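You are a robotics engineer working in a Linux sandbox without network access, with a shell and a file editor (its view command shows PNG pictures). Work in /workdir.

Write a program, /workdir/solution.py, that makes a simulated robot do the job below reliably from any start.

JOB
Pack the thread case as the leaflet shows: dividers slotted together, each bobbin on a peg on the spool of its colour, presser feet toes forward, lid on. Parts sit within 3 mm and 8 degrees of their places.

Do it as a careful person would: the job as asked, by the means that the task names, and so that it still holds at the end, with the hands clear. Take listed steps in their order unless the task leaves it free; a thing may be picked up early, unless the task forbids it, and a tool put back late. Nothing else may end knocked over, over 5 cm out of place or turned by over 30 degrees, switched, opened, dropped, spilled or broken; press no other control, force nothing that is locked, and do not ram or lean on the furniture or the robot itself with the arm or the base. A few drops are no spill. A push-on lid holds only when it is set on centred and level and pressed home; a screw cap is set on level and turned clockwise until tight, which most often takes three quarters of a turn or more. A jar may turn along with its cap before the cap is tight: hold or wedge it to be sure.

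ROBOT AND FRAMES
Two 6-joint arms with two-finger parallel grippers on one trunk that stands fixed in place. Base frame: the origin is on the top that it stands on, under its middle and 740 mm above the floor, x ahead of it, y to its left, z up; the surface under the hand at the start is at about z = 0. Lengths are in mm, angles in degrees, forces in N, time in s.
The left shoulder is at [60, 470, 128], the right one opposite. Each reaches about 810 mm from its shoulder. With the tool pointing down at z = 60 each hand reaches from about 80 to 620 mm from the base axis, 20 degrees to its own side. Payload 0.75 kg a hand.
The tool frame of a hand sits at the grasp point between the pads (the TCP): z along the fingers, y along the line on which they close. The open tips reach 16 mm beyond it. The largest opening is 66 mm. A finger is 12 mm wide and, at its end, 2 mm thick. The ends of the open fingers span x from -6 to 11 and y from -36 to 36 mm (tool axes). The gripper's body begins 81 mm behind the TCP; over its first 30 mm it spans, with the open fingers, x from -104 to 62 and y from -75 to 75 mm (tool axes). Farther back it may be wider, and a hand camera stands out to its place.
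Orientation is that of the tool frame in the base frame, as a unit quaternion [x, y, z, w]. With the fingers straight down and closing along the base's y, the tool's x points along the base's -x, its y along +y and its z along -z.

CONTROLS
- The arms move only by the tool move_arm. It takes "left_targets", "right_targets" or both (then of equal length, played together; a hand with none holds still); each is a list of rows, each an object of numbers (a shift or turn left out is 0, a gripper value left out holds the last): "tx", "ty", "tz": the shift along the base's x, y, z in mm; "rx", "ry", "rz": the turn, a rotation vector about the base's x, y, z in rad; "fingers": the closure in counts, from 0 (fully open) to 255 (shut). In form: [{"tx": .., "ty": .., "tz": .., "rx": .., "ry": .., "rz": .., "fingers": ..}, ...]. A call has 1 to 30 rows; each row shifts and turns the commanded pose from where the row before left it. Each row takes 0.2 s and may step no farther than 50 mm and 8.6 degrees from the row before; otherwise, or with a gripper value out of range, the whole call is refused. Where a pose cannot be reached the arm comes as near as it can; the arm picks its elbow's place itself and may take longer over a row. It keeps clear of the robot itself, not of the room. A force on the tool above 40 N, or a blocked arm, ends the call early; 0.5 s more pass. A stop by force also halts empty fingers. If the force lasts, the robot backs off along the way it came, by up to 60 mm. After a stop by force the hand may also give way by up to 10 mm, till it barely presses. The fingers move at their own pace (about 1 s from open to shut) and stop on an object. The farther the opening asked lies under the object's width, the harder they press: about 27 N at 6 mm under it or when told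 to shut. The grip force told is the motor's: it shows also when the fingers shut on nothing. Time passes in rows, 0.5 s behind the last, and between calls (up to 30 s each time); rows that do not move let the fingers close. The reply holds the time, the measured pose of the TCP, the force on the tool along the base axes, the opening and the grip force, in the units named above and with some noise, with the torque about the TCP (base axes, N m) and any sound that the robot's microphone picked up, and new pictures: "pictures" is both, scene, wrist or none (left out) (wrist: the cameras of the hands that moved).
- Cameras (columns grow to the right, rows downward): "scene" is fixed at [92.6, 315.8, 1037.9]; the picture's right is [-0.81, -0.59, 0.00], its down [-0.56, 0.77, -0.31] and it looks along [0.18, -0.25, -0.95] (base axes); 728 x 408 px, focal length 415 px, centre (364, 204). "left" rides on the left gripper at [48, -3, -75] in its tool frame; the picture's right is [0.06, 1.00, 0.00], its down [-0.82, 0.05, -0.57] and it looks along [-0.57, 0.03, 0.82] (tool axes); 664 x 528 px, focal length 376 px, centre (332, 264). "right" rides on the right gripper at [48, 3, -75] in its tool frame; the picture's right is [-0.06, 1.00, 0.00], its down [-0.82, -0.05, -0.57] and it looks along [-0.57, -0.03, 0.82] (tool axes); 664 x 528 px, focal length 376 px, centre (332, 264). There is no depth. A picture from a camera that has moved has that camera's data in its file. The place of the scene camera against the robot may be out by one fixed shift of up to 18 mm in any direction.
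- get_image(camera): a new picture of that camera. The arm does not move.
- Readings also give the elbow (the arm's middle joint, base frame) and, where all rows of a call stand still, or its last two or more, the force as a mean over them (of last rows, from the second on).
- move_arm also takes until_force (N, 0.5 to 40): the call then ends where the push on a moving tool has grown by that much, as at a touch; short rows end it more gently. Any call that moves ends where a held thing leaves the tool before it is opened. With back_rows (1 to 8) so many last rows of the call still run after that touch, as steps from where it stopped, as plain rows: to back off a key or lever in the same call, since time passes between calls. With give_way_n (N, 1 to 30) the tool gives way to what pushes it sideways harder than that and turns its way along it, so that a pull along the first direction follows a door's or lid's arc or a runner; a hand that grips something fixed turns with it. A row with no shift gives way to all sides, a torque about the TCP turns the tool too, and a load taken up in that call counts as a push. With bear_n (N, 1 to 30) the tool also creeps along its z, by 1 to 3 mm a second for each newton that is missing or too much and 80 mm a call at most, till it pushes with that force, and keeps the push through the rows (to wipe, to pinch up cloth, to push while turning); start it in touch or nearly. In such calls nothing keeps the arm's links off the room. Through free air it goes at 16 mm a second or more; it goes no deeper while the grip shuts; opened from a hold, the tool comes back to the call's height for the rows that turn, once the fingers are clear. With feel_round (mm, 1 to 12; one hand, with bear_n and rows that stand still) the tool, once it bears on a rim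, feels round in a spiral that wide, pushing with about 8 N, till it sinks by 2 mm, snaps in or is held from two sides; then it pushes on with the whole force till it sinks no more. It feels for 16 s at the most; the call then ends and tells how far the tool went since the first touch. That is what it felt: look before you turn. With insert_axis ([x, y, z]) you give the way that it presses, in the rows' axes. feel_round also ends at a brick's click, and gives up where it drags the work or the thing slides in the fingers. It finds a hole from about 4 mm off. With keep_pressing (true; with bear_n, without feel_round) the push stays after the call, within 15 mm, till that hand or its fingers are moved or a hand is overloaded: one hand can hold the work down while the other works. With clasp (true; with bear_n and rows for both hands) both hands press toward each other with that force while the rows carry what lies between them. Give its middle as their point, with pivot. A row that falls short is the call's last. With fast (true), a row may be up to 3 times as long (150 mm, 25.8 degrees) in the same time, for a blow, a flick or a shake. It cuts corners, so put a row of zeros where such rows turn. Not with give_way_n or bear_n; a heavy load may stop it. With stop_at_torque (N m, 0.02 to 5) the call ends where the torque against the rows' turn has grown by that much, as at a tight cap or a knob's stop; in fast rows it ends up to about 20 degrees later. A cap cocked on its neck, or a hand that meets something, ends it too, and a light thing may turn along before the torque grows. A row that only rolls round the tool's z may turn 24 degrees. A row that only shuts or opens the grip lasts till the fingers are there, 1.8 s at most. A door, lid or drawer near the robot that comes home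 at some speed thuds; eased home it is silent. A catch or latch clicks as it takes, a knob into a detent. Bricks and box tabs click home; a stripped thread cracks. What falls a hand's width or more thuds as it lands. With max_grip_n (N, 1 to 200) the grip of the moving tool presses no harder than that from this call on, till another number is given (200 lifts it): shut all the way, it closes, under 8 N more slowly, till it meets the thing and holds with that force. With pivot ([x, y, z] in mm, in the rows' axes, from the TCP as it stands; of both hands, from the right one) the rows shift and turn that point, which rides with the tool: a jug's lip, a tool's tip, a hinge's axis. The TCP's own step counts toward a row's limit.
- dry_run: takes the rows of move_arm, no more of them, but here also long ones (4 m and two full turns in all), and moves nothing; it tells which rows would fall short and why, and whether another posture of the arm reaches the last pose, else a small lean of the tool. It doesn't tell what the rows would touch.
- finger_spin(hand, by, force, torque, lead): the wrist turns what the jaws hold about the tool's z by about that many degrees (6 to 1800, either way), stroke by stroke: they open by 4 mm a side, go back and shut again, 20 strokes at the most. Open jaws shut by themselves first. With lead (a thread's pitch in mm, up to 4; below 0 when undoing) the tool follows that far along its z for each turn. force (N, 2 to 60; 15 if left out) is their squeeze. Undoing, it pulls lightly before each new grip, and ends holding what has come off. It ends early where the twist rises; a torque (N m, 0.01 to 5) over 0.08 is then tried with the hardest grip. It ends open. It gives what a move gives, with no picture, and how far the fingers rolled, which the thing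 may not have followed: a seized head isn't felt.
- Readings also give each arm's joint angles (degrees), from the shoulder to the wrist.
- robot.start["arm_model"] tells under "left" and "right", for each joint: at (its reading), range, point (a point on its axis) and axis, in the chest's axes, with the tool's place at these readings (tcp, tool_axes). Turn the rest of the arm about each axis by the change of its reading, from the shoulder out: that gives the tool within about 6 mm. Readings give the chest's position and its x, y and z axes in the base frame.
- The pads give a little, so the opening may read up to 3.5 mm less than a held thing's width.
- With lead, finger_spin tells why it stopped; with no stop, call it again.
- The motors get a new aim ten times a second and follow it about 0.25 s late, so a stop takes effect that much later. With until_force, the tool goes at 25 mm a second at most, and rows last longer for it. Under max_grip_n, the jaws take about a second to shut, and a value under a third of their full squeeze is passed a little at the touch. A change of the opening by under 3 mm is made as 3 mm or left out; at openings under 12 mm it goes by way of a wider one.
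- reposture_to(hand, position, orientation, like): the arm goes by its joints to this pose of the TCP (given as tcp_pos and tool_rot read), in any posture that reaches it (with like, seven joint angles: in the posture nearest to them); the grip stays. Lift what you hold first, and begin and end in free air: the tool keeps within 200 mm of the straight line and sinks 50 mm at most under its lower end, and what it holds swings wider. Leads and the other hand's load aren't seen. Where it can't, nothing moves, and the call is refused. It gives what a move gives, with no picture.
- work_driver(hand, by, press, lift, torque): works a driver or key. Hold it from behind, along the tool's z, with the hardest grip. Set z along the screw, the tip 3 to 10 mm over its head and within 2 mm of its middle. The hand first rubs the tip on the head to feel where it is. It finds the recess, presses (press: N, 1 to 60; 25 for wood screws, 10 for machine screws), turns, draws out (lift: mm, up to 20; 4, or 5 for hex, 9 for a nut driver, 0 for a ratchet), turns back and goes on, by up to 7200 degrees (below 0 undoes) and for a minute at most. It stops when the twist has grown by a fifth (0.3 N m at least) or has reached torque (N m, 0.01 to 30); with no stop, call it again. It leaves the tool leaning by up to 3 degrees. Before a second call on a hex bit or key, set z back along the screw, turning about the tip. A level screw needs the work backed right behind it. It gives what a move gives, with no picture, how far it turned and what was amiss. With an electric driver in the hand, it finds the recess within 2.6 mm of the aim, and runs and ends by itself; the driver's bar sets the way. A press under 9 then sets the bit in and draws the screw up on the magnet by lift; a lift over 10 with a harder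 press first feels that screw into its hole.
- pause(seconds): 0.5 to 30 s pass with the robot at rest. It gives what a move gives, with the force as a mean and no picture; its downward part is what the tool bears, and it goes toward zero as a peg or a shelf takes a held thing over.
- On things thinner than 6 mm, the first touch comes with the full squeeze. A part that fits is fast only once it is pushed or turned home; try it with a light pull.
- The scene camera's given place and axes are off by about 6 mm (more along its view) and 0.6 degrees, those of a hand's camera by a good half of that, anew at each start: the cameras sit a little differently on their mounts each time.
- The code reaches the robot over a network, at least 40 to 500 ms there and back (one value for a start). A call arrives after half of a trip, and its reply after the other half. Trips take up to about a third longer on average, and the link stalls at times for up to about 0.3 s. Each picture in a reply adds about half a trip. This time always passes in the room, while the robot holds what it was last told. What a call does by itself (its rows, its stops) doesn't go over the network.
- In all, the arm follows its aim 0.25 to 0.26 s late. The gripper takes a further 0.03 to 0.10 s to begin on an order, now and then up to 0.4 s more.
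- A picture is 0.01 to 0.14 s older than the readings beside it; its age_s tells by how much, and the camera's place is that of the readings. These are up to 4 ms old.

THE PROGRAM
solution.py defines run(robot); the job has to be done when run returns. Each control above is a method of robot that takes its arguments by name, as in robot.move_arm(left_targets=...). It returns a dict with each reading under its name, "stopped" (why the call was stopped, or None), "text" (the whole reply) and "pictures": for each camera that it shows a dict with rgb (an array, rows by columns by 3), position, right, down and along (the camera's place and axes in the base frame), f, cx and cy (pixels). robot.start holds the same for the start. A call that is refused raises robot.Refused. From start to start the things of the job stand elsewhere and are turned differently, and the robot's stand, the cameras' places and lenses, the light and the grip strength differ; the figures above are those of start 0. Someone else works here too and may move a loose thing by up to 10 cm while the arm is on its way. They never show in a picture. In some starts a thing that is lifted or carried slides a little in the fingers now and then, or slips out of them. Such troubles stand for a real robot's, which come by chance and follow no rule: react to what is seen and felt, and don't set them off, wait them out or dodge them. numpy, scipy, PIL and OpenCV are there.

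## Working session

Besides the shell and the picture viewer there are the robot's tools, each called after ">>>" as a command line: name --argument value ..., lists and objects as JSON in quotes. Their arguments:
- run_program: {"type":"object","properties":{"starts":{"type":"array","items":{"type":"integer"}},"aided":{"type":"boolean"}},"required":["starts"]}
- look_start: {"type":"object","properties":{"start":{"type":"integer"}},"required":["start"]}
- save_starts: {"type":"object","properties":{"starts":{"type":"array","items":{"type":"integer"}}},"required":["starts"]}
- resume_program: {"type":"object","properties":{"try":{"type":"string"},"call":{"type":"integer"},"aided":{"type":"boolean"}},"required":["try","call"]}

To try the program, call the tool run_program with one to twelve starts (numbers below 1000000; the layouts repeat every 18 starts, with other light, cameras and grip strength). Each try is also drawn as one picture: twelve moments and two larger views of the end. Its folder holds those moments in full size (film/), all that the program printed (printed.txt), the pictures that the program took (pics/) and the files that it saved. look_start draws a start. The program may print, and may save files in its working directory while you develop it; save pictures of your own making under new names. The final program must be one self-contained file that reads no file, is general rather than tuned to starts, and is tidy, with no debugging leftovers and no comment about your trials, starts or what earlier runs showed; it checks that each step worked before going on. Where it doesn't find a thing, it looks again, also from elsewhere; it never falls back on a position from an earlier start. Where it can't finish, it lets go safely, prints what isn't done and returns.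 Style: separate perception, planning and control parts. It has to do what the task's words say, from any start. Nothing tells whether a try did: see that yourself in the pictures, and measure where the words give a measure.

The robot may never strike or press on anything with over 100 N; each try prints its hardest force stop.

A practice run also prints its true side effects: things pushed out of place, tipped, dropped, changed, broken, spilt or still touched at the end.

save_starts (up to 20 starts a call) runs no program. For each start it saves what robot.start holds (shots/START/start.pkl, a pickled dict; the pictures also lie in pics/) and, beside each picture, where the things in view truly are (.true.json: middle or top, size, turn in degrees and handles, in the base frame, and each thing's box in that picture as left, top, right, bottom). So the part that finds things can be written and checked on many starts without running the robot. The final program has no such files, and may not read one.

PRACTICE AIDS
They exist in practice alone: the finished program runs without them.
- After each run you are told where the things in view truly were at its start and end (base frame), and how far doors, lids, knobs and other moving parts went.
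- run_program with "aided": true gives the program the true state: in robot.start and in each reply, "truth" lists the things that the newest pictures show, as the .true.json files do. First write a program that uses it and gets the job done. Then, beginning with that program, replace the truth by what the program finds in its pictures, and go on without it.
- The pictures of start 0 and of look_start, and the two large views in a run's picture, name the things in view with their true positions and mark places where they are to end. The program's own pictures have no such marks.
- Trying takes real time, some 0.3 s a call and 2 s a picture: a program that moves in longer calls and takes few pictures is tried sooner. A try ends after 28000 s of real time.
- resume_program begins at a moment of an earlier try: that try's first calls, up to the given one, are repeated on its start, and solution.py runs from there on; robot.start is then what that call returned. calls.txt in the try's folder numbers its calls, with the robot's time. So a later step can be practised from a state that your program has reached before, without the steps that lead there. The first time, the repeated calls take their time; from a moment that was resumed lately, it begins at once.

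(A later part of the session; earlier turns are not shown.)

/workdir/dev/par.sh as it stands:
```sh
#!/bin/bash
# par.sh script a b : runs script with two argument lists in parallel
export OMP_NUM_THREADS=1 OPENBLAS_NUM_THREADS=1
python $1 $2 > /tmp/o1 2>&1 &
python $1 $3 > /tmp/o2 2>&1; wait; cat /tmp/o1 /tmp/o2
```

```bash
cd /workdir && mkdir -p bak/c && cp -r dev/*.py dev/lg dev/par.sh bak/c/ 2>/dev/null; cp solution.py bak/c/solution_dev.py; ls dev; wc -l dev/p[0-9]_*.py; ls runs | tail -20
```

```text
__pycache__
build.py
ck.py
core.py
dimfit.py
ed.py
fing.pkl
fing.py
kfit.py
kin.py
lay.py
layouts.pkl
lg
mont.py
p0_geom.py
p1_arm.py
p2_parts.py
p3_edges.py
p4_belief.py
p5_search.py
p6_world.py
p7_plan.py
p8_hand.py
p9_job.py
par.sh
plot.py
replay.py
rp.py
sfm.py
sfm0.pkl
sfm4.pkl
shapes0.py
show.py
sim.py
sv.py
t1.py
t10.py
t11.py
t12.py
t13.py
t14.py
t15.py
t16.py
t17.py
t18.py
t19.py
t2.py
t20.py
t21.py
t22.py
t23.py
t24.py
t3.py
t4.py
t5.py
t6.py
t7.py
t8.py
t9.py
x_fine.py
x_push.py
x_rec.py
x_survey.py
xlib.py
   174 dev/p0_geom.py
    75 dev/p1_arm.py
   169 dev/p2_parts.py
   220 dev/p3_edges.py
   172 dev/p4_belief.py
   235 dev/p5_search.py
   318 dev/p6_world.py
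   228 dev/p7_plan.py
   145 dev/p8_hand.py
   360 dev/p9_job.py
  2096 total
015_start40
015_start42
016_start43
016_start45
016_start47
016_start51
017_start43
017_start45
017_start47
017_start51
018_start41
018_start43
018_start45
018_start47
019_start41
019_start43
019_start45
019_start47
sim_5
sim_7
```

```bash
cd /workdir/dev && cat p9_job.py
```

```text
# ============================================================================
# Control: looking round
# ============================================================================

class Scout:
    """Takes the cameras to where things can be seen. One arm works at a time, while the other is parked."""

    def __init__(self, robot, world, planner):
        self.robot, self.world, self.planner, self.parked = robot, world, planner, set()

    def park(self, hand):
        if hand not in self.parked:
            hand.follow(self.planner.route(hand, heading((250, 560 * hand.sign, 280), 25 * hand.sign, 0), hand.gap))
            self.parked.add(hand)

    def look(self, hand, goal, straight=False):
        """Takes a hand to a pose, open unless it holds something, and gives the view from there."""
        self.park(next(other for other in self.world.hands if other is not hand))
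        self.parked.discard(hand)
        gap = None if hand.held else WIDEST
        path = hand.line(hand.tool.pose, goal, 12) if straight else self.planner.route(hand, goal, gap or hand.gap)
        hand.follow(path, gap, picture=True)
        return self.world.hand_view(hand)

    def look_at(self, point, distance, wish=lambda tools: 0, hands=None):
        """A view of a point, by the hand that has the easiest way."""
        ways = [(*self.planner.vantage(hand, point, distance, wish), hand) for hand in hands or self.world.hands]
        cost, goal, hand = min(ways, key=lambda way: way[0] + 1.5 * (way[2] in self.parked))
        if not np.isfinite(cost):
            raise Setback('no hand has a view of that spot')
        return self.look(hand, goal)

    def look_from(self, thing, way, distance, hands=None):
        """A view of a thing, from a side given in its own axes if that can be."""
        way = thing.pose[:3, :3] @ way
        return self.look_at(thing.pose[:3, 3], distance, lambda tools: 3 * (tools[:, :3, 2] - tools[:, :3, 0]) @ way, hands)

    def overhead(self):
        for hand in self.world.hands:
            self.park(hand)
        return self.world.overhead_view(self.robot.get_image(camera='scene')['pictures']['scene'])

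    def sweep(self, hand, across=235):
        """Views along the hand's half of the table."""
        poses = [heading((x, across * hand.sign, 327), 0, pitch) for x, pitch in ((440, 12), (380, 0), (220, 0), (60, 0))]
        return [self.world.kept(self.look(hand, hand.linkage.pulled_in(goal))) for goal in poses]

    def outlooks(self, spot):
        """More and more views to search in, beginning where a thing was last seen."""
        yield []
        if spot is not None:
            yield [self.world.kept(self.look_at(spot, 330))]
        yield [self.overhead()]
        for across in (235, 90):
            for hand in self.world.hands:
                yield self.sweep(hand, across)

    def confirm(self, thing):
        """Takes a close look at a doubtful sighting."""
        world, spot = self.world, apply(thing.pose, thing.kind.shape.middle)
        try:
            view = self.look_at(spot, 165 + 1.3 * thing.kind.shape.radius, lambda tools: 4 * np.abs(tools[:, 2, 0] + 0.45))
            thing.lost = True
            if world.find(thing, [view], world.CONFIRMED, spot[:2]):
                return True
        except Setback:
            thing.lost = True
        world.false_leads.append((thing.kind, spot[:2]))
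        return False

    def locate(self, thing, views=()):
        """Finds a lost thing, in the given views or else in new ones."""
        new = []
        try:
            for more in self.outlooks(None if thing.parent is None or views else thing.pose[:3, 3] * (1, 1, 0)):
                new += more
                for _ in range(3 if views or new else 0):
                    if not self.world.find(thing, [*views, *new]):
                        break
                    if self.confirm(thing):
                        return
            raise Setback(f'the {thing.name} is not to be found')
        finally:
            self.world.discard(new)
            self.world.false_leads.clear()


# ============================================================================
# Control: picking parts up and putting them down
# ============================================================================

class Handler:
    """Moves parts, with a look before and after each step."""

    def __init__(self, world, planner, scout):
        self.world, self.planner, self.scout = world, planner, scout

    def watch(self, view, thing, needed=True):
        """Measures what a thing rests on, then the thing itself."""
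        if isinstance(thing, Thing):
            self.watch(view, thing.parent, False)
            seen = self.world.measure(view, thing, loose=True)
            if seen is False or needed and not seen:
                thing.lost = True
                raise Setback(f'the {thing.name} is not where it was')

    def clear_above(self, thing, grasp):
        """The tool pose of a grasp, raised till the fingertips are just over the part."""
        tool = thing.pose @ grasp
        tips = apply(tool, [(-5, 0, 16), (5, 0, 16)])[:, 2].min()
        return raised(tool, apply(thing.pose, thing.kind.shape.hull)[:, 2].max() - tips + 8)

    def pick(self, thing, hold):
        hand, grasp, width = hold.hand, hold.grasp, hold.grip.width
        opening = min(width + thing.kind.spread, WIDEST)
        self.watch(self.scout.look(hand, self.planner.lookout(hand, thing.pose @ grasp)), thing)
        hand.glide(self.clear_above(thing, grasp), 25, gap=opening, picture=True)
        self.watch(self.world.hand_view(hand), thing)
        hand.glide(thing.pose @ grasp)
        hand.settle(thing.pose @ grasp, BITE[None], 1.2, 0.8 if thing.kind.shape.radius < 25 else 0.4)
        hand.shut(thing.kind.force)
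        if not width - 4.5 < hand.gap < width + 2.5 or hand.gap < 0.8:
            hand.open(opening)
            raise Setback(f'the fingers did not close well on the {thing.name}')
        self.world.jostled(thing.parent)
        self.world.take_up(hand, thing, grasp)
        hand.glide(raised(hand.tool.pose, 30), 8, free=False)

    def watch_both(self, view, hand, place, wary):
        """Measures the held part and its place in one picture. False if the part seems to have slid in the fingers."""
        firm = self.world.measure(view, hand.held, loose=wary, wary=True) is not False
        self.watch(view, place.parent, False)
        for landmark in self.world.known():
            if landmark.handled and landmark.kind in (LONG_DIVIDER, SHORT_DIVIDER) and landmark.rides_on_table():
                self.world.belief.loosen(landmark, (0.2, 0.2, 0, 0.4, 0, 0.1))
                self.world.measure(view, landmark)
        return firm

    def approach(self, hand, place):
        """Brings the held part close over its place. Gives its pose there, in the turn that suits the hand."""
        thing = hand.held
        for wary in (True, False):
            cost, turn = self.planner.turn_at(hand, place)
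            if not np.isfinite(cost):
                break
            seat = place.local @ turn
            if all(self.watch_both(self.scout.look(hand, raised(place.parent.pose @ seat @ inverse(thing.local), height), straight), hand, place, wary)
                   for height, straight in ((place.hover, False), (place.depth + 9, True))):
                return seat
            aside = raised(place.parent.pose @ seat @ inverse(thing.local), place.hover + 35) @ pose((0, 30, 0))
            if not wary or not self.world.measure(self.scout.look(hand, hand.linkage.pulled_in(aside)), thing, loose=True):
                break
        raise Setback(f'the {thing.name} does not sit in the fingers as it should')

    def lower(self, hand, place, goal):
        """Lines the held part up over its place and lets it down; goal(height) is the tool pose for that.

        At each lip that the part has to pass, it is wiggled if it catches. A divider gives way unfelt, so it always is.
        """
        thing, depth = hand.held, place.depth
        sole = apply(thing.local, thing.kind.sole)

        def off():
            return apply(hand.tool.pose - goal(0), sole).mean(0)

        def passes(lip, width):
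            if thing.kind not in (LONG_DIVIDER, SHORT_DIVIDER) or lip < depth:
                hand.glide(goal(lip - 7), 4, free=False)
            if off()[2] > lip - 4:
                hand.wiggle(goal(0) @ thing.local, lip - 3, lip - 7, width)
            return off()[2] < lip - 4

        for width in (1.8, 2.6):
            hand.glide(goal(depth + 4))
            hand.settle(goal(depth + 4), sole, 1.0)
            if all(passes(lip, width) for lip in place.lips):
                hand.glide(goal(-2.5), 5, free=False)
                if thing.kind is LID:
                    hand.glide(goal(-20), 3, free=False)
                    hand.glide(goal(-3), 5, free=False)
                if off()[2] < (3 if depth else 6) and np.linalg.norm(off()[:2]) < 1.7 + depth / 15:
                    return
        hand.glide(goal(depth + 8), free=False)
        self.world.jostled(place.parent)
        self.world.jostled(thing)
        raise Setback(f'the {thing.name} does not go home')

    def put(self, hand, place):
        thing = hand.held
        seat = self.approach(hand, place)

        def goal(height):
            return raised(place.parent.pose @ seat @ inverse(thing.local), height)

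        self.lower(hand, place, goal)
        grasp = inverse(thing.local)
        hand.open(max(hand.gap + 6, 13))
        hand.hold(None)
        self.world.set(thing, place.parent, seat, 1, 2)
        self.world.jostled(place.parent)
        hand.glide(raised(hand.tool.pose, (self.clear_above(thing, grasp) - hand.tool.pose)[2, 3]), 8)
        self.watch(self.scout.look(hand, self.planner.lookout(hand, thing.pose @ grasp)), thing)

    def recover(self):
        """After a setback: notes a part that has left the fingers, and gets each hand into free air."""
        for hand in self.world.hands:
            if hand in self.scout.parked:
                continue
            thing = hand.held
            if thing:
                hand.shut(thing.kind.force)
                if hand.gap < max(0.8, min(grip.width for grip in thing.kind.grips) - 4.5):
                    hand.hold(None)
                    self.world.belief.attach(thing, self.world.table)
                    thing.lost = True
            if hand.tool.pose[2, 3] < 130:
                hand.glide(hand.linkage.pulled_in(raised(hand.tool.pose, 35)), free=False)


# ============================================================================
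# The job
# ============================================================================

class Job:
    """Finds the kit, then packs it step by step as the leaflet shows."""

    ATTEMPTS = 10
    SHIFT, TURN = 2.2, 5

    def __init__(self, robot):
        belief = Belief()
        self.hands = [Hand(robot, side, belief) for side in ('left', 'right')]
        self.world = World(belief, self.hands)
        self.planner = Planner(self.world)
        self.scout = Scout(robot, self.world, self.planner)
        self.handler = Handler(self.world, self.planner, self.scout)
        self.case, self.lid, self.leaflet = Thing('case', CASE), Thing('lid', LID), Thing('leaflet', LEAFLET)
        self.block = Thing('foot block', BLOCK)
        self.cans = [Thing('oil bottle', OIL), Thing('pin tin', TIN)]
        self.dividers = [Thing('long divider', LONG_DIVIDER)] + [Thing('short divider', SHORT_DIVIDER) for _ in range(2)]
        self.pegs = [Thing('peg', PEG) for _ in range(3)]
        self.spools, self.bobbins, self.feet = ([Thing(f'{colour} {name}', kind) for colour, kind in kinds.items()]
                                                for name, kinds in (('spool', SPOOLS), ('bobbin', BOBBINS), ('foot', FEET)))
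        self.holders = [Thing('rack', RACK), Thing('bobbin strip', BOBBIN_STRIP), Thing('peg strip', PEG_STRIP)]

    def survey(self):
        world, scout, case = self.world, self.scout, self.case
        views = [scout.overhead()]
        world.find_leaflet(self.leaflet, views)
        if world.find(case, views) < world.SURE:
            case.lost = True
            scout.locate(case, views)
        for hand in self.hands:
            for distance, way in ((340, (0, -hand.sign, 0)), (300, (-1, 0, 0)), (280, (0, hand.sign, 0))):
                view = scout.look_from(case, way, distance, [hand])
                world.measure(view, case)
                views.append(world.kept(view))
            views += scout.sweep(hand)
        world.face_case(case, views)
        world.find_leaflet(self.leaflet, views)
        things = [*self.spools, self.block, *self.cans, *self.holders, self.lid, *self.dividers, *self.bobbins, *self.pegs, *self.feet]
        for thing in [thing for thing in things if world.find(thing, views) < world.SURE]:
            if thing.lost or not scout.confirm(thing):
                scout.locate(thing, views)
        world.discard(views)

    def steps(self):
        """The leaflet's steps: parts that are alike, and their places as parent and pose."""
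        case, columns = self.case, (-1, 0, 1)
        yield self.dividers[:1], [(case, standing(0, 0, FLOOR))]
        yield self.dividers[1:], [(case, standing(x, 0, FLOOR, 90)) for x in (-WALL, WALL)]
        for spool, column in zip(self.spools, columns):
            yield [spool], [(case, standing(column * BAY, ROW, FLOOR))]
        yield self.pegs, [(spool, standing(0, 0, 41.9)) for spool in self.spools]
        for bobbin, spool in zip(self.bobbins, self.spools):
            yield [bobbin], [(next(peg for peg in self.pegs if peg.place.parent is spool), standing(0, 0, 24.3))]
        yield [self.block], [(case, standing(0, -28.5, FLOOR))]
        for can, column in zip(self.cans, (-1, 1)):
            yield [can], [(case, standing(column * BAY, -ROW, FLOOR))]
        front = standing(0, 0, 0, 180 * round(yaw_of(self.block.local) / 180))
        for foot, column in zip(self.feet, columns):
            yield [foot], [(self.block, front @ standing(column * 19, 0, 28.3))]

    def in_place(self, thing):
        if not thing.place or thing not in self.world.known() or not thing.rides_on_table():
            return False
        off, shape = inverse(thing.place.pose) @ thing.pose, thing.kind.shape
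        turn = tilt_of(off) if shape.round else min(np.linalg.norm(step_of(off @ turn)[3:]) for turn in thing.kind.turns)
        return np.linalg.norm(apply(off - np.eye(4), (0, 0, shape.middle[2]))) < self.SHIFT and turn < self.TURN

    def advance(self, thing, regrip):
        """One go at taking a part to its place, or to a stopover on the way."""
        place, hand = thing.place, next((hand for hand in self.hands if hand.held is thing), None)
        if hand and regrip:
            place = self.planner.refuge(hand)
        for needed in (*thing.place.parent.chain(), *thing.chain()):
            if needed.lost:
                self.scout.locate(needed)
        if self.in_place(thing):
            return
        if hand is None:
            hold = self.planner.transfer(thing, place)
            hand, place = hold.hand, hold.place
            self.handler.pick(thing, hold)
        self.handler.put(hand, place)

    def bring(self, thing, place):
        thing.place = place
        for attempt in range(self.ATTEMPTS):
            try:
                self.advance(thing, regrip=attempt % 4 == 3 and thing not in self.dividers)
            except Setback as setback:
                print(setback)
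                self.handler.recover()
            if self.in_place(thing):
                return
        raise Setback(f'the {thing.name} could not be put in its place')

    def fill(self, things, spots):
        """Puts parts that are alike into their places, the hardest to handle first."""
        skyline = max(apply(other.pose, other.kind.shape.hull)[:, 2].max() for other in self.world.things if other.rides_on(self.case))
        taken = [thing.place.pose for thing in things if self.in_place(thing)]
        places = [Place(*spot, things[0].kind.lips, skyline) for spot in spots]
        places = [place for place in places if not any(np.allclose(place.pose, t) for t in taken)]
        things = [thing for thing in things if not self.in_place(thing)]
        while things:
            costs = np.array([[self.planner.direct(thing, place, self.hands).cost if len(things) > 1 and not thing.lost else 0
                               for place in places] for thing in things])
            hardest = costs.min(1).argmax()
            self.bring(things.pop(hardest), places.pop(costs[hardest].argmin()))

    def inspect(self):
        """Looks the packed case over from two sides. A part that neither view finds counts as lost."""
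        parts, verdicts = [thing for things, _ in self.steps() for thing in things], []
        for way in ((0.5, -0.85, 0), (-0.85, -0.5, 0)):
            view = self.scout.look_from(self.case, way, 280)
            self.handler.watch(view, self.case)
            verdicts.append([self.world.measure(view, thing, loose=True) for thing in parts])
        for thing, seen in zip(parts, zip(*verdicts)):
            thing.lost = False in seen and True not in seen

    def pack(self):
        for things, spots in self.steps():
            self.fill(things, spots)
        self.inspect()
        for things, spots in self.steps():
            self.fill(things, spots)
        self.fill([self.lid], [(self.case, standing(0, 0, LEDGE))])

    def run(self):
        self.survey()
        self.pack()
        for hand in self.hands:
            self.scout.park(hand)


def run(robot):
    Job(robot).run()
```

```bash
cd /workdir/dev && cat p6_world.py p8_hand.py
```

```text
# ============================================================================
# Perception: the things on the table
# ============================================================================

class Thing(Frame):
    """A part, holder or fixture. Its parent is the table, the thing that carries it, or a tool."""

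    def __init__(self, name, kind):
        self.name, self.kind, self.parent, self.local = name, kind, None, None
        self.lost, self.handled, self.place = True, False, None

    def chain(self):
        """The things that carry this one, the lowest first, and then itself."""
        return [*self.parent.chain(), self] if isinstance(self.parent, Thing) else [self]

    def rides_on(self, other):
        return other in self.chain()

    def rides_on_table(self):
        return not isinstance(self.chain()[0].parent, Tool)

    def level(self):
        """A frame with upright axes at the thing's middle, in the thing's own frame."""
        return pose(self.kind.shape.middle, self.pose[:3, :3].T)

    def slack(self):
        """How the thing may have shifted unseen: a doubt, and the pose in the thing that it is about."""
        turn = min(300 / self.kind.shape.radius, 9)
        if isinstance(self.parent, Tool):
            return (2.5, 0.3, 3.5, 1, turn + 3, 1), inverse(self.local) @ pose(BITE)
        if self.handled:
            return (3, 3, 2, turn / 2, turn / 2, turn / 2), self.level()
        return np.array([6, 6, 0.2, 0.2, 0.2, turn]) / (1 + isinstance(self.parent, Thing)), self.level()


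class Sighting:
    """Where a thing may be: how well it matches there, what it rests on, and its pose on the table."""

    def __init__(self, score, parent, t):
        self.score, self.parent, self.pose = score, parent, t


class World:
    """Keeps the belief about all things up to date with the pictures."""

    RESTING = (0.15, 0.3, 0.3)
    SURE, CONFIRMED, LIKELY = 0.72, 0.45, 0.3

    def __init__(self, belief, hands):
        self.belief, self.hands, self.things = belief, hands, []
        self.table = belief.add(Frame(None, np.eye(4)), (0.001, 0.001, 1.5, 0.1, 0.1, 0.001))
        self.overhead, self.finger_fits, self.false_leads = None, {hand: 0 for hand in hands}, []
        self.wall = Thing('wall', BACK_WALL)
        self.set(Thing('pole', POLE), self.table, standing(-8, 0), 0.1, 0.1)
        for hand in hands:
            self.set(Thing('arm base', ARM_BASE), self.table, standing(*hand.linkage.shoulder[:2]), 0.1, 0.1)

    # -- the things -----------------------------------------------------------

    def set(self, thing, parent, local, mm, degrees, resting=RESTING):
        """Takes a thing to rest at a pose, with a doubt about its place and heading."""
        thing.parent, thing.local, thing.lost = parent, local, False
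        self.belief.put(thing, parent, local, (mm, mm, *resting, degrees), thing.level())
        if thing not in self.things:
            shape = thing.kind.shape
            twins = [other for other in self.things if other.kind.shape.radius == shape.radius]
            thing.scale = twins[0].scale if twins else self.belief.add(Scale((0, 0, 0.8 * shape.height)), [0.3 + 15 / shape.radius])
            self.things.append(thing)

    def known(self):
        lost = [thing for thing in self.things if thing.lost]
        return [thing for thing in self.things if not any(thing.rides_on(other) for other in lost)]

    def load_of(self, thing):
        """What a thing carries, as bodies in its frame."""
        riders = [other for other in self.things if other is not thing and other.rides_on(thing) and not other.lost]
        return [(other.kind.shape, inverse(thing.pose) @ other.pose) for other in riders if other.kind not in (LID, BACK_WALL)]

    def bodies(self, frame, but=None):
        """Shape and pose in a frame of each thing that can hide another; the glass lid, once lifted, is looked through."""
        base = inverse(frame.pose)
        return [(thing.kind.shape, base @ thing.pose) for thing in self.known()
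                if thing is not but and (thing.kind is not LID or thing.parent is self.table)]

    def jostled(self, thing):
        """A thing that was touched may have given way a little, and so may what it rests on."""
        if isinstance(thing, Thing):
            slack, about = thing.slack()
            self.belief.loosen(thing, (0.8, 0.8, 0, 0, 0, 0.5) if thing.rides_on_table() else np.divide(slack, 4), about)
            self.jostled(thing.parent)

    def take_up(self, hand, thing, grasp):
        """The pads centre and square a part; along them it stays where it was."""
        bite = pose(BITE)
        off = step_of(inverse(hand.tool.pose @ bite) @ thing.pose @ grasp @ bite) * (1, 0, 1, 0, 1, 0)
        local = bite @ nudge(off) @ inverse(grasp @ bite)
        self.belief.put(thing, hand.tool, local, (0.6, 0.3, 0.6, 0.8, 1.2, 0.8), inverse(local) @ bite)
        hand.hold(thing)
        thing.handled = True

    # -- views ----------------------------------------------------------------

    def table_in(self, view):
        return inverse(view.camera.pose) @ self.table.pose

    def balanced(self, view):
        table = self.table_in(view)
        pixels = np.argwhere(view.free[::BALANCE_GRID, ::BALANCE_GRID])[:, ::-1] * float(BALANCE_GRID)
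        eye, rays = inverse(table)[:3, 3], view.rays(pixels) @ table[:3, :3]
        x, y, _ = (eye + rays * eye[2] / np.maximum(-rays[:, 2:], 1e-3)).T
        pixels = pixels[(x > AREA[0][0]) & (x < AREA[0][1]) & (np.abs(y) < 560)]
        if len(pixels) > 20:
            balance(view, self.bodies(view.camera), table[:3, 2], pixels)
        return view

    def hand_view(self, hand):
        """The hand's newest picture. The first ones also tell how the camera sits, by the fingers in them."""
        view = View(hand.picture, hand.camera)
        if self.finger_fits[hand] < 4 and hand.gap > 60:
            self.finger_fits[hand] += 1
            fit = fit_edges(view, lambda t: finger_edges(hand.gap), *self.belief.guess(hand.camera, hand.tool))
            self.belief.observe(hand.camera, hand.tool, fit)
        hide_fingers(view, hand.camera.local, hand.gap)
        return self.balanced(view)

    def overhead_view(self, picture):
        if self.overhead is None:
            axes = Rotation.from_matrix(np.array([picture['right'], picture['down'], picture['along']]).T).as_matrix()
            self.overhead = self.belief.add(Frame(None, pose(picture['position'], axes)), (9, 9, 12, 0.5, 0.5, 0.5))
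        view = View(picture, self.overhead)
        for hand in self.hands:
            tool, joints, _ = hand.linkage.frames(hand.tool.q)
            chain = apply(inverse(self.overhead.pose), [*joints[1:4], apply(tool, (-10, 0, -100)), tool[:3, 3]])
            for a, b, width in zip(chain, chain[1:], (130, 110, 130, 120)):
                ends = np.round(view.project(np.array([a, b]))).astype(int)
                cv2.line(view.free, *map(tuple, ends.tolist()), 0, int(width * view.f / a[2]))
        return self.balanced(view)

    def kept(self, view):
        """Gives a view a frame of its own, so that it stays true when the hand moves on."""
        view.camera = self.belief.add(Frame(view.camera, np.eye(4)), np.zeros(6))
        self.belief.attach(view.camera, None)
        return view

    def discard(self, views):
        for view in views:
            if view.camera is not self.overhead:
                self.belief.remove(view.camera)

    # -- measuring ------------------------------------------------------------

    def slid(self, view, thing, reach, yaws):
        """The pose in the camera, within a reach on the table, at which a thing's colours match best."""
        table, now = self.table_in(view), inverse(self.table.pose) @ thing.pose
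        footing = standing(*now[:2, 3])
        group = [(body, inverse(footing) @ now @ t) for body, t in [(thing.kind.shape, np.eye(4))] + self.load_of(thing)]
        held = [(other.kind.shape, inverse(self.table.pose) @ other.pose) for other in self.known()
                if not other.rides_on_table() and other.kind is not LID]
        return table @ slide(view, table, group, footing, reach, yaws, held).pose @ group[0][1]

    def measure(self, view, thing, loose=False, wary=False):
        """Refines a thing's pose with a view. True if it is there, False if it is not, None if the view cannot tell.

        A loose thing may have shifted since it was last seen; if wary, such a shift is not followed and gives False.
        """
        shape, up, others = thing.kind.shape, self.table_in(view)[:3, 2], self.bodies(view.camera, thing)
        guess, cov = self.belief.guess(view.camera, thing)
        doubt = np.sqrt(np.trace(cov[:3, :3]) / 2)
        if view.shows(apply(guess, thing.kind.skin)).mean() < np.clip((doubt - 2) / 8, 0.02, 0.6):
            return None
        if doubt > 6 and thing.rides_on_table():
            guess = self.slid(view, thing, 2.5 * doubt, [0])

        def fitted(start, wider=0):
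            return fit_edges(view, lambda t: visible_edges(view, shape, t, others, up), start, 2 * cov + wider)

        def colours(t):
            return Stencil(view, [(shape, np.eye(4))], t, up, others, 900).scores(t[None])[:, 0]

        fit, shifted, (slack, about) = fitted(guess), False, thing.slack()
        spread = carry_step(about) * slack
        if loose and fit:
            wide = fitted(guess, spread @ spread.T)
            vote = wide and favour(view, shape, fit.pose, wide.pose, up, others)
            shifted = vote is not None and vote + 3 * np.log(wide.support / fit.support) > 0.35
            self.vote = '%.2f/%d>%.2f/%d v%s' % (fit.match, fit.count, wide.match, wide.count, vote and round(vote, 2)) if wide else ''
            fit = wide if shifted else fit
        match, weight = colours(fit.pose if fit else guess)
        self.last = (fit.match if fit else 0), match, weight, shifted, 0
        if not thing.rides_on_table() or any(other.kind is LID and other.parent is not self.table for other in self.things):
            match = max(match, 0.05)
        there = fit is not None and fit.match > 0.13 and match + fit.match > np.clip(doubt / 12, 0.2, 0.55) + 0.15 * shifted
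        if there and loose and shape.radius > 50 and thing.parent is self.table:
            far = fitted(self.slid(view, thing, 110, (-20, 0, 20)), spread @ spread.T)
            if far and far.count > fit.count / 2 and np.abs(apply(far.pose - fit.pose, shape.hull)).max() > 8:
                there = far.match < fit.match or far.match + colours(far.pose)[0] < fit.match + match + 0.1
                self.last = self.last[:4] + (far.match + colours(far.pose)[0],)
        if not there or shifted and wary:
            return False if weight > 2 or there else None
        if shifted:
            self.belief.loosen(thing, slack, about)
        self.belief.observe(view.camera, thing, fit)
        return True

    def face_case(self, case, views):
        """Turns the case's frame so that its label is in front. Gives how clearly the views tell."""
        along = np.r_[np.linspace(-30, 30, 20), np.linspace(-90, -45, 10), np.linspace(45, 90, 10)]
        strip, evidence = np.c_[along, np.full(40, -69), np.full(40, 12)], 0
        for view, side in itertools.product(views, (1, -1)):
            t = inverse(view.camera.pose) @ case.pose @ standing(0, 0, 0, 90 - 90 * side)
            seen = apply(t, strip)
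            shown = view.shows(seen) & (cast_all(self.bodies(view.camera, case), seen / seen[:, 2:])[0] > seen[:, 2])
            height = 16 * view.f / seen[10, 2] * (t[:3, 1] @ unit(seen[10]))
            if shown[:20].sum() > 8 and shown[20:].sum() > 4 and height > 3:
                light = view.tones(seen)[:, 2]
                contrast = np.median(light[:20][shown[:20]]) - np.median(light[20:][shown[20:]])
                evidence += side * np.clip(contrast / 0.3 - 1, -1, 1) * (height - 3)
        if evidence < 0:
            self.belief.turn(case, standing(0, 0, 0, 180))
        return abs(evidence)

    # -- searching ------------------------------------------------------------

    def support(self, xy):
        """What lies under a point of the table, and the height of its top there."""
        best = self.table, 0.0
        for thing in self.known():
            if thing.kind in (CASE, RACK, BOBBIN_STRIP, PEG_STRIP):
                t = inverse(thing.pose) @ self.table.pose
                height = 200 - thing.kind.shape.cast(apply(t, (*xy, 200)), -t[None, :3, 2])[0][0]
                best = (thing, height) if height > best[1] else best
        return best

    def vacant(self, points, kind):
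        """Which points over the table are not taken by a known thing; a small part may be in the case or under the glass."""
        free = np.ones(points.shape[:-1], bool)
        for thing in self.known():
            shape = thing.kind.shape
            if thing.rides_on_table() and (thing.kind not in (CASE, LID) or kind.shape.radius > 50):
                local = apply(inverse(thing.pose) @ self.table.pose, np.insert(points[..., :2], 2, 10, -1))
                low, high = shape.hull.min(0) - (2, 2, 90), shape.hull.max(0) + (2, 2, 90)
                inside = ((local > low) & (local < high)).all(-1)
                if tilt_of(thing.pose) > 30:
                    inside &= np.linalg.norm(local - shape.middle, axis=-1) < shape.radius
                elif shape.round:
                    inside &= np.linalg.norm(local[..., :2], axis=-1) < high[0]
                free &= ~inside
        for other, spot in self.false_leads:
            free &= (other is not kind) | (np.linalg.norm(points[..., :2] - spot, axis=-1) > 15)
        return free

    def seats_for(self, thing):
        """The empty seats of the holders that take a thing, with the one it was last in and the one it belongs in."""
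        seats = [(holder, seat) for holder in self.things for holder_kind, poses, kinds in SEATS
                 if holder.kind is holder_kind and thing.kind in kinds for seat in poses]
        seats += [(at.parent, at.local) for at in (thing, thing.place) if at and thing.handled]
        return [(holder, seat) for holder, seat in seats if holder in self.known()
                and not any(other.parent is holder and np.abs(other.local - seat).max() < 9 for other in self.known())]

    def sightings(self, thing, views, rests, load, near):
        """Where a thing may be, in a seat or on the table in one of some rests."""
        views, others, found = [(view, self.table_in(view)) for view in views], self.bodies(self.table), []
        kind = thing.kind
        group = [(kind.shape, np.eye(4)), *load]

        def close(points):
            return near is None or np.linalg.norm(points[..., :2] - near, axis=-1) < kind.shape.radius + 15

        for holder, seat in self.seats_for(thing):
            t = inverse(self.table.pose) @ holder.pose @ seat
            if close(t[:3, 3]):
                found.append((holder, sight(views, group, t, 0, [0], others), np.eye(4)))
        solid, clear = ([body for body in others if (body[0] is CASE.shape) == hollow] for hollow in (False, True))
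        leads = spots(views, kind.mark, 20 if near is None else 4, lambda points: self.vacant(points, kind) & close(points), solid, clear)
        for rank, xy in enumerate(leads):
            if any(match.score > 1 - 0.06 * rank for _, match, _ in found if match.score > 0.4):
                break
            parent, height = self.support(xy)
            for rest in rests:
                period = 360 if load or tilt_of(rest) > 1 else 1 if kind.shape.round else 360 / len(kind.turns)
                match = sight(views, [(shape, rest @ t) for shape, t in group], standing(*xy, height),
                              0.4 * kind.mark.radius + 2, np.arange(0, period, 20), others)
                if self.vacant(apply(match.pose @ rest, kind.shape.middle), kind):
                    found.append((parent, match, rest))
        found = sorted(found, key=lambda each: -each[1].score)[:8]
        return [Sighting(match.score + outline_match(match, kind.shape, rest, others) - 0.08 * (tilt_of(rest) > 1), parent, match.pose @ rest)
                for parent, match, rest in found if match.score > 0.05]

    def adopt(self, thing, sighting, views):
        """Takes a sighting for true and refines it with the views, the nearest first."""
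        views = sorted(views, key=lambda view: np.linalg.norm(view.camera.pose[:3, 3] - sighting.pose[:3, 3]))
        unsure = np.sqrt(np.trace(self.belief.guess(None, views[0].camera)[1][:3, :3])) > 12
        local = inverse(sighting.parent.pose) @ self.table.pose @ sighting.pose
        self.set(thing, sighting.parent, local, 20 if unsure else 2.5 + thing.kind.shape.radius / 40, 4)
        for view in views[:8]:
            self.measure(view, thing)

    def find(self, thing, views, least=LIKELY, near=None):
        """Looks for a lost thing, anywhere or near a spot. Gives how well it matched, or 0 if it stays lost."""
        kind, loads = thing.kind, [self.load_of(thing)] if thing in self.things else thing.kind.loads
        found = [sighting for load in loads for sighting in self.sightings(thing, views, kind.rests[:1], load, near)]
        if len(kind.rests) > 1 and all(sighting.score < self.SURE + 0.15 for sighting in found):
            found += self.sightings(thing, views, kind.rests[1:], [], near)
        self.found = sorted(found, key=lambda sighting: -sighting.score)
        best = max(found, key=lambda sighting: sighting.score, default=None)
        if best is None or best.score < least:
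            return 0
        self.adopt(thing, best, views)
        return best.score

    def find_leaflet(self, leaflet, views):
        """The board stands beyond the things, before the wall, and faces the robot."""
        tables = [(view, self.table_in(view)) for view in views]
        match = sight(tables, [(LEAFLET.shape, np.eye(4))], standing(560, 0, 0, -90), 200, [0], ())
        self.adopt(leaflet, Sighting(match.score, self.table, match.pose), views)
        self.set(self.wall, leaflet, np.eye(4), 0.1, 0.1)


# ============================================================================
# Control: one arm with its gripper and camera
# ============================================================================

class Hand:
    """Moves one arm by its joints, making up for their droop and friction."""

    PLAY = np.array([0.27, 0.17, 0.39, 0.05, 0.04, 0.2])
    PLAY_BY_LOAD = np.array([0, 0.063, 0, 0, 0, 0])
    DROOP = np.array([0, 0.06, 0.19, 0, 0.09, 0])
    DROOP_BY_LOAD = np.array([0, 0.14, 0.09, 0, 0, 0])

    def __init__(self, robot, side, belief):
        self.robot, self.side, self.belief = robot, side, belief
        self.linkage = Linkage(robot.start, side)
        self.sign = 1 if side == 'left' else -1
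        self.tool = belief.add(Tool(self.linkage, self.angles_in(robot.start)), Tool.DOUBT)
        mount = pose((49, -2.7 * self.sign, -72.8), spin(0, -2.41 * self.sign) @ spin(1, -35.03) @ spin(2, 90 - 4.2 * self.sign))
        self.camera = belief.add(Frame(self.tool, mount), (3, 3, 5.5, 0.25, 0.25, 0.25))
        self.droop, self.aim, self.held = self.DROOP.copy(), None, None
        self.read(robot.start)

    def angles_in(self, reply):
        """The joint angles, from the joints' and the tool's readings together."""
        told = pose(reply[self.side + '_tcp_pos'], Rotation.from_quat(reply[self.side + '_tool_rot']).as_matrix())
        q = np.delete(reply[self.side + '_joint angles'], 2)
        tool, slopes = self.linkage.tool(q), self.linkage.slopes(q)
        miss = np.r_[told[:3, 3] - tool[:3, 3], step_of(pose(rotation=told[:3, :3] @ tool[:3, :3].T))[3:]]
        return q + np.linalg.solve(slopes.T @ slopes + 6 * np.eye(6), slopes.T @ miss)

    def read(self, reply):
        self.belief.moved(self.tool, self.angles_in(reply))
        self.gap = reply[self.side + '_finger_gap']
        self.picture = (reply.get('pictures') or {}).get(self.side)

    def hold(self, thing):
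        self.held, self.linkage.payload = thing, thing.kind.mass if thing else 0.0

    def anchor(self):
        """Gives the arm a command that is known exactly, right where it stands."""
        self.aim = self.tool.q - self.droop_at(self.tool.q)
        tool = self.linkage.tool(self.aim)
        self.call(self.robot.reposture_to, hand=self.side, position=tool[:3, 3].tolist(),
                  orientation=Rotation.from_matrix(tool[:3, :3]).as_quat().tolist(), like=np.insert(self.tool.q, 2, 0).tolist())

    def droop_at(self, q):
        return self.droop + self.DROOP_BY_LOAD * self.linkage.loads(q)

    def aim_for(self, q, lead):
        aim = q - self.droop_at(q) + lead * (self.PLAY + self.PLAY_BY_LOAD * np.abs(self.linkage.loads(q)))
        aim[2] = max(aim[2], Linkage.STRAIGHT + 5)
        return aim

    def rows_between(self, aims):
        tools = [self.linkage.tool(aim) for aim in aims]
        return np.array([np.r_[b[:3, 3] - a[:3, 3], Rotation.from_matrix(b[:3, :3] @ a[:3, :3].T).as_rotvec()]
                         for a, b in zip(tools, tools[1:])])

    def follow(self, path, gap=None, picture=False, free=True):
        """Goes through a list of joint readings. Only a free move teaches the arm its droop."""
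        if not np.isfinite(path).all():
            raise Setback(f'the {self.side} arm does not reach')
        if self.aim is None:
            self.anchor()
        rows, last, lead = [], self.tool.q, np.zeros(6)
        for q in path:
            lead = np.clip(lead + (q - last) / 0.12, -1, 1)
            start, end = self.aim + np.clip(self.aim_for(last, lead) - self.aim, -1.6, 1.6), self.aim_for(q, lead)
            for count in itertools.count(max(1, int(np.abs(q - last).max() / 9))):
                leg = self.rows_between([self.aim] + list(np.linspace(start, end, count + 1)[1:]))
                if np.linalg.norm(leg[:, :3], axis=1).max() < 45 and np.linalg.norm(leg[:, 3:], axis=1).max() < 0.145:
                    break
            rows += [dict(zip(('tx', 'ty', 'tz', 'rx', 'ry', 'rz'), row.tolist())) for row in leg]
            last, self.aim = q, end
        if gap is not None:
            rows[0]['fingers'] = self.counts(gap)
        far = np.abs(last - self.tool.q).max() > 15
        self.send(rows + [{}], picture)
        if free:
            self.droop += (self.tool.q - last) * (0.5 if far else 0.25)

    def send(self, rows, picture=False, **options):
        for first in range(0, len(rows), 30):
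            wanted = 'wrist' if picture and first + 30 >= len(rows) else 'none'
            self.call(self.robot.move_arm, **{self.side + '_targets': rows[first:first + 30]}, pictures=wanted, **options)

    def call(self, control, **arguments):
        try:
            reply = control(**arguments)
            self.read(reply)
            trouble = reply['stopped'] or 'out of reach' in reply['text'] and 'out of reach'
        except self.robot.Refused as refusal:
            trouble = str(refusal)
        if trouble:
            self.aim = None
            raise Setback(f'the {self.side} arm stopped: {trouble}')

    def line(self, start, goal, spacing):
        """Joint readings along the straight way between two poses of the fingers."""
        step = step_of(inverse(start) @ goal)
        count = int(max(np.linalg.norm(step[:3]), 4 * np.linalg.norm(step[3:])) / spacing) + 1
        path = [self.tool.angles(start @ nudge(step * share)) for share in np.arange(1, count + 1) / count]
        if not self.linkage.allows(np.array(path), 3).all():
            raise Setback(f'the {self.side} arm does not reach')
        return path

    def glide(self, goal, spacing=12, **options):
        self.follow(self.line(self.tool.pose, goal, spacing), **options)

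    def settle(self, goal, points, within, upward=0.4):
        """Small moves till some points of the tool are where the goal has them. A nearly right wrist is left alone."""
        for _ in range(3):
            now = self.tool.pose
            miss = apply(goal, points) - apply(now, points)
            if np.linalg.norm(miss * (1, 1, upward), axis=1).max() < within:
                return
            turn = step_of(pose(rotation=goal[:3, :3] @ now[:3, :3].T))[3:]
            if np.linalg.norm(turn[:2]) > 0.9:
                self.glide(goal)
                continue
            slopes = (carry_step(pose(now[:3, 3] - apply(now, points.mean(0)))) @ self.linkage.slopes(self.tool.q))[[0, 1, 2, 5]]
            step = np.linalg.solve(slopes[:, [0, 1, 2, 5]], np.r_[miss.mean(0), turn[2]])
            self.follow([self.tool.q + np.insert(step, 3, (0, 0))])

    def wiggle(self, seat, top, bottom, width):
        """Lowers the held part from one height over its seat to another, rubbing it to and fro so that it finds its way in."""
        beat = 2 * np.pi * np.arange(1, 29)
        fade = np.minimum(np.arange(27, -1, -1) / 4, 1)
        length = width * (1.8 if self.held.kind.shape.radius > 50 else 1)
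        steps = zip(fade * length * np.sin(beat / 25), fade * width * np.sin(beat / 6), np.linspace(top, bottom, 28), fade * 0.4 * np.sin(beat / 10))
        self.follow([self.tool.angles(seat @ standing(*step) @ inverse(self.held.local)) for step in steps], free=False)

    def counts(self, gap):
        return float(np.clip(255 * (1 - gap / WIDEST), 0, 255))

    def open(self, gap, picture=False):
        self.send([{'fingers': self.counts(gap)}, {}], picture)

    def shut(self, force, picture=False):
        self.send([{'fingers': 255}, {}], picture, max_grip_n=force)

    def snap(self):
        self.picture = self.robot.get_image(camera=self.side)['pictures'][self.side]
```

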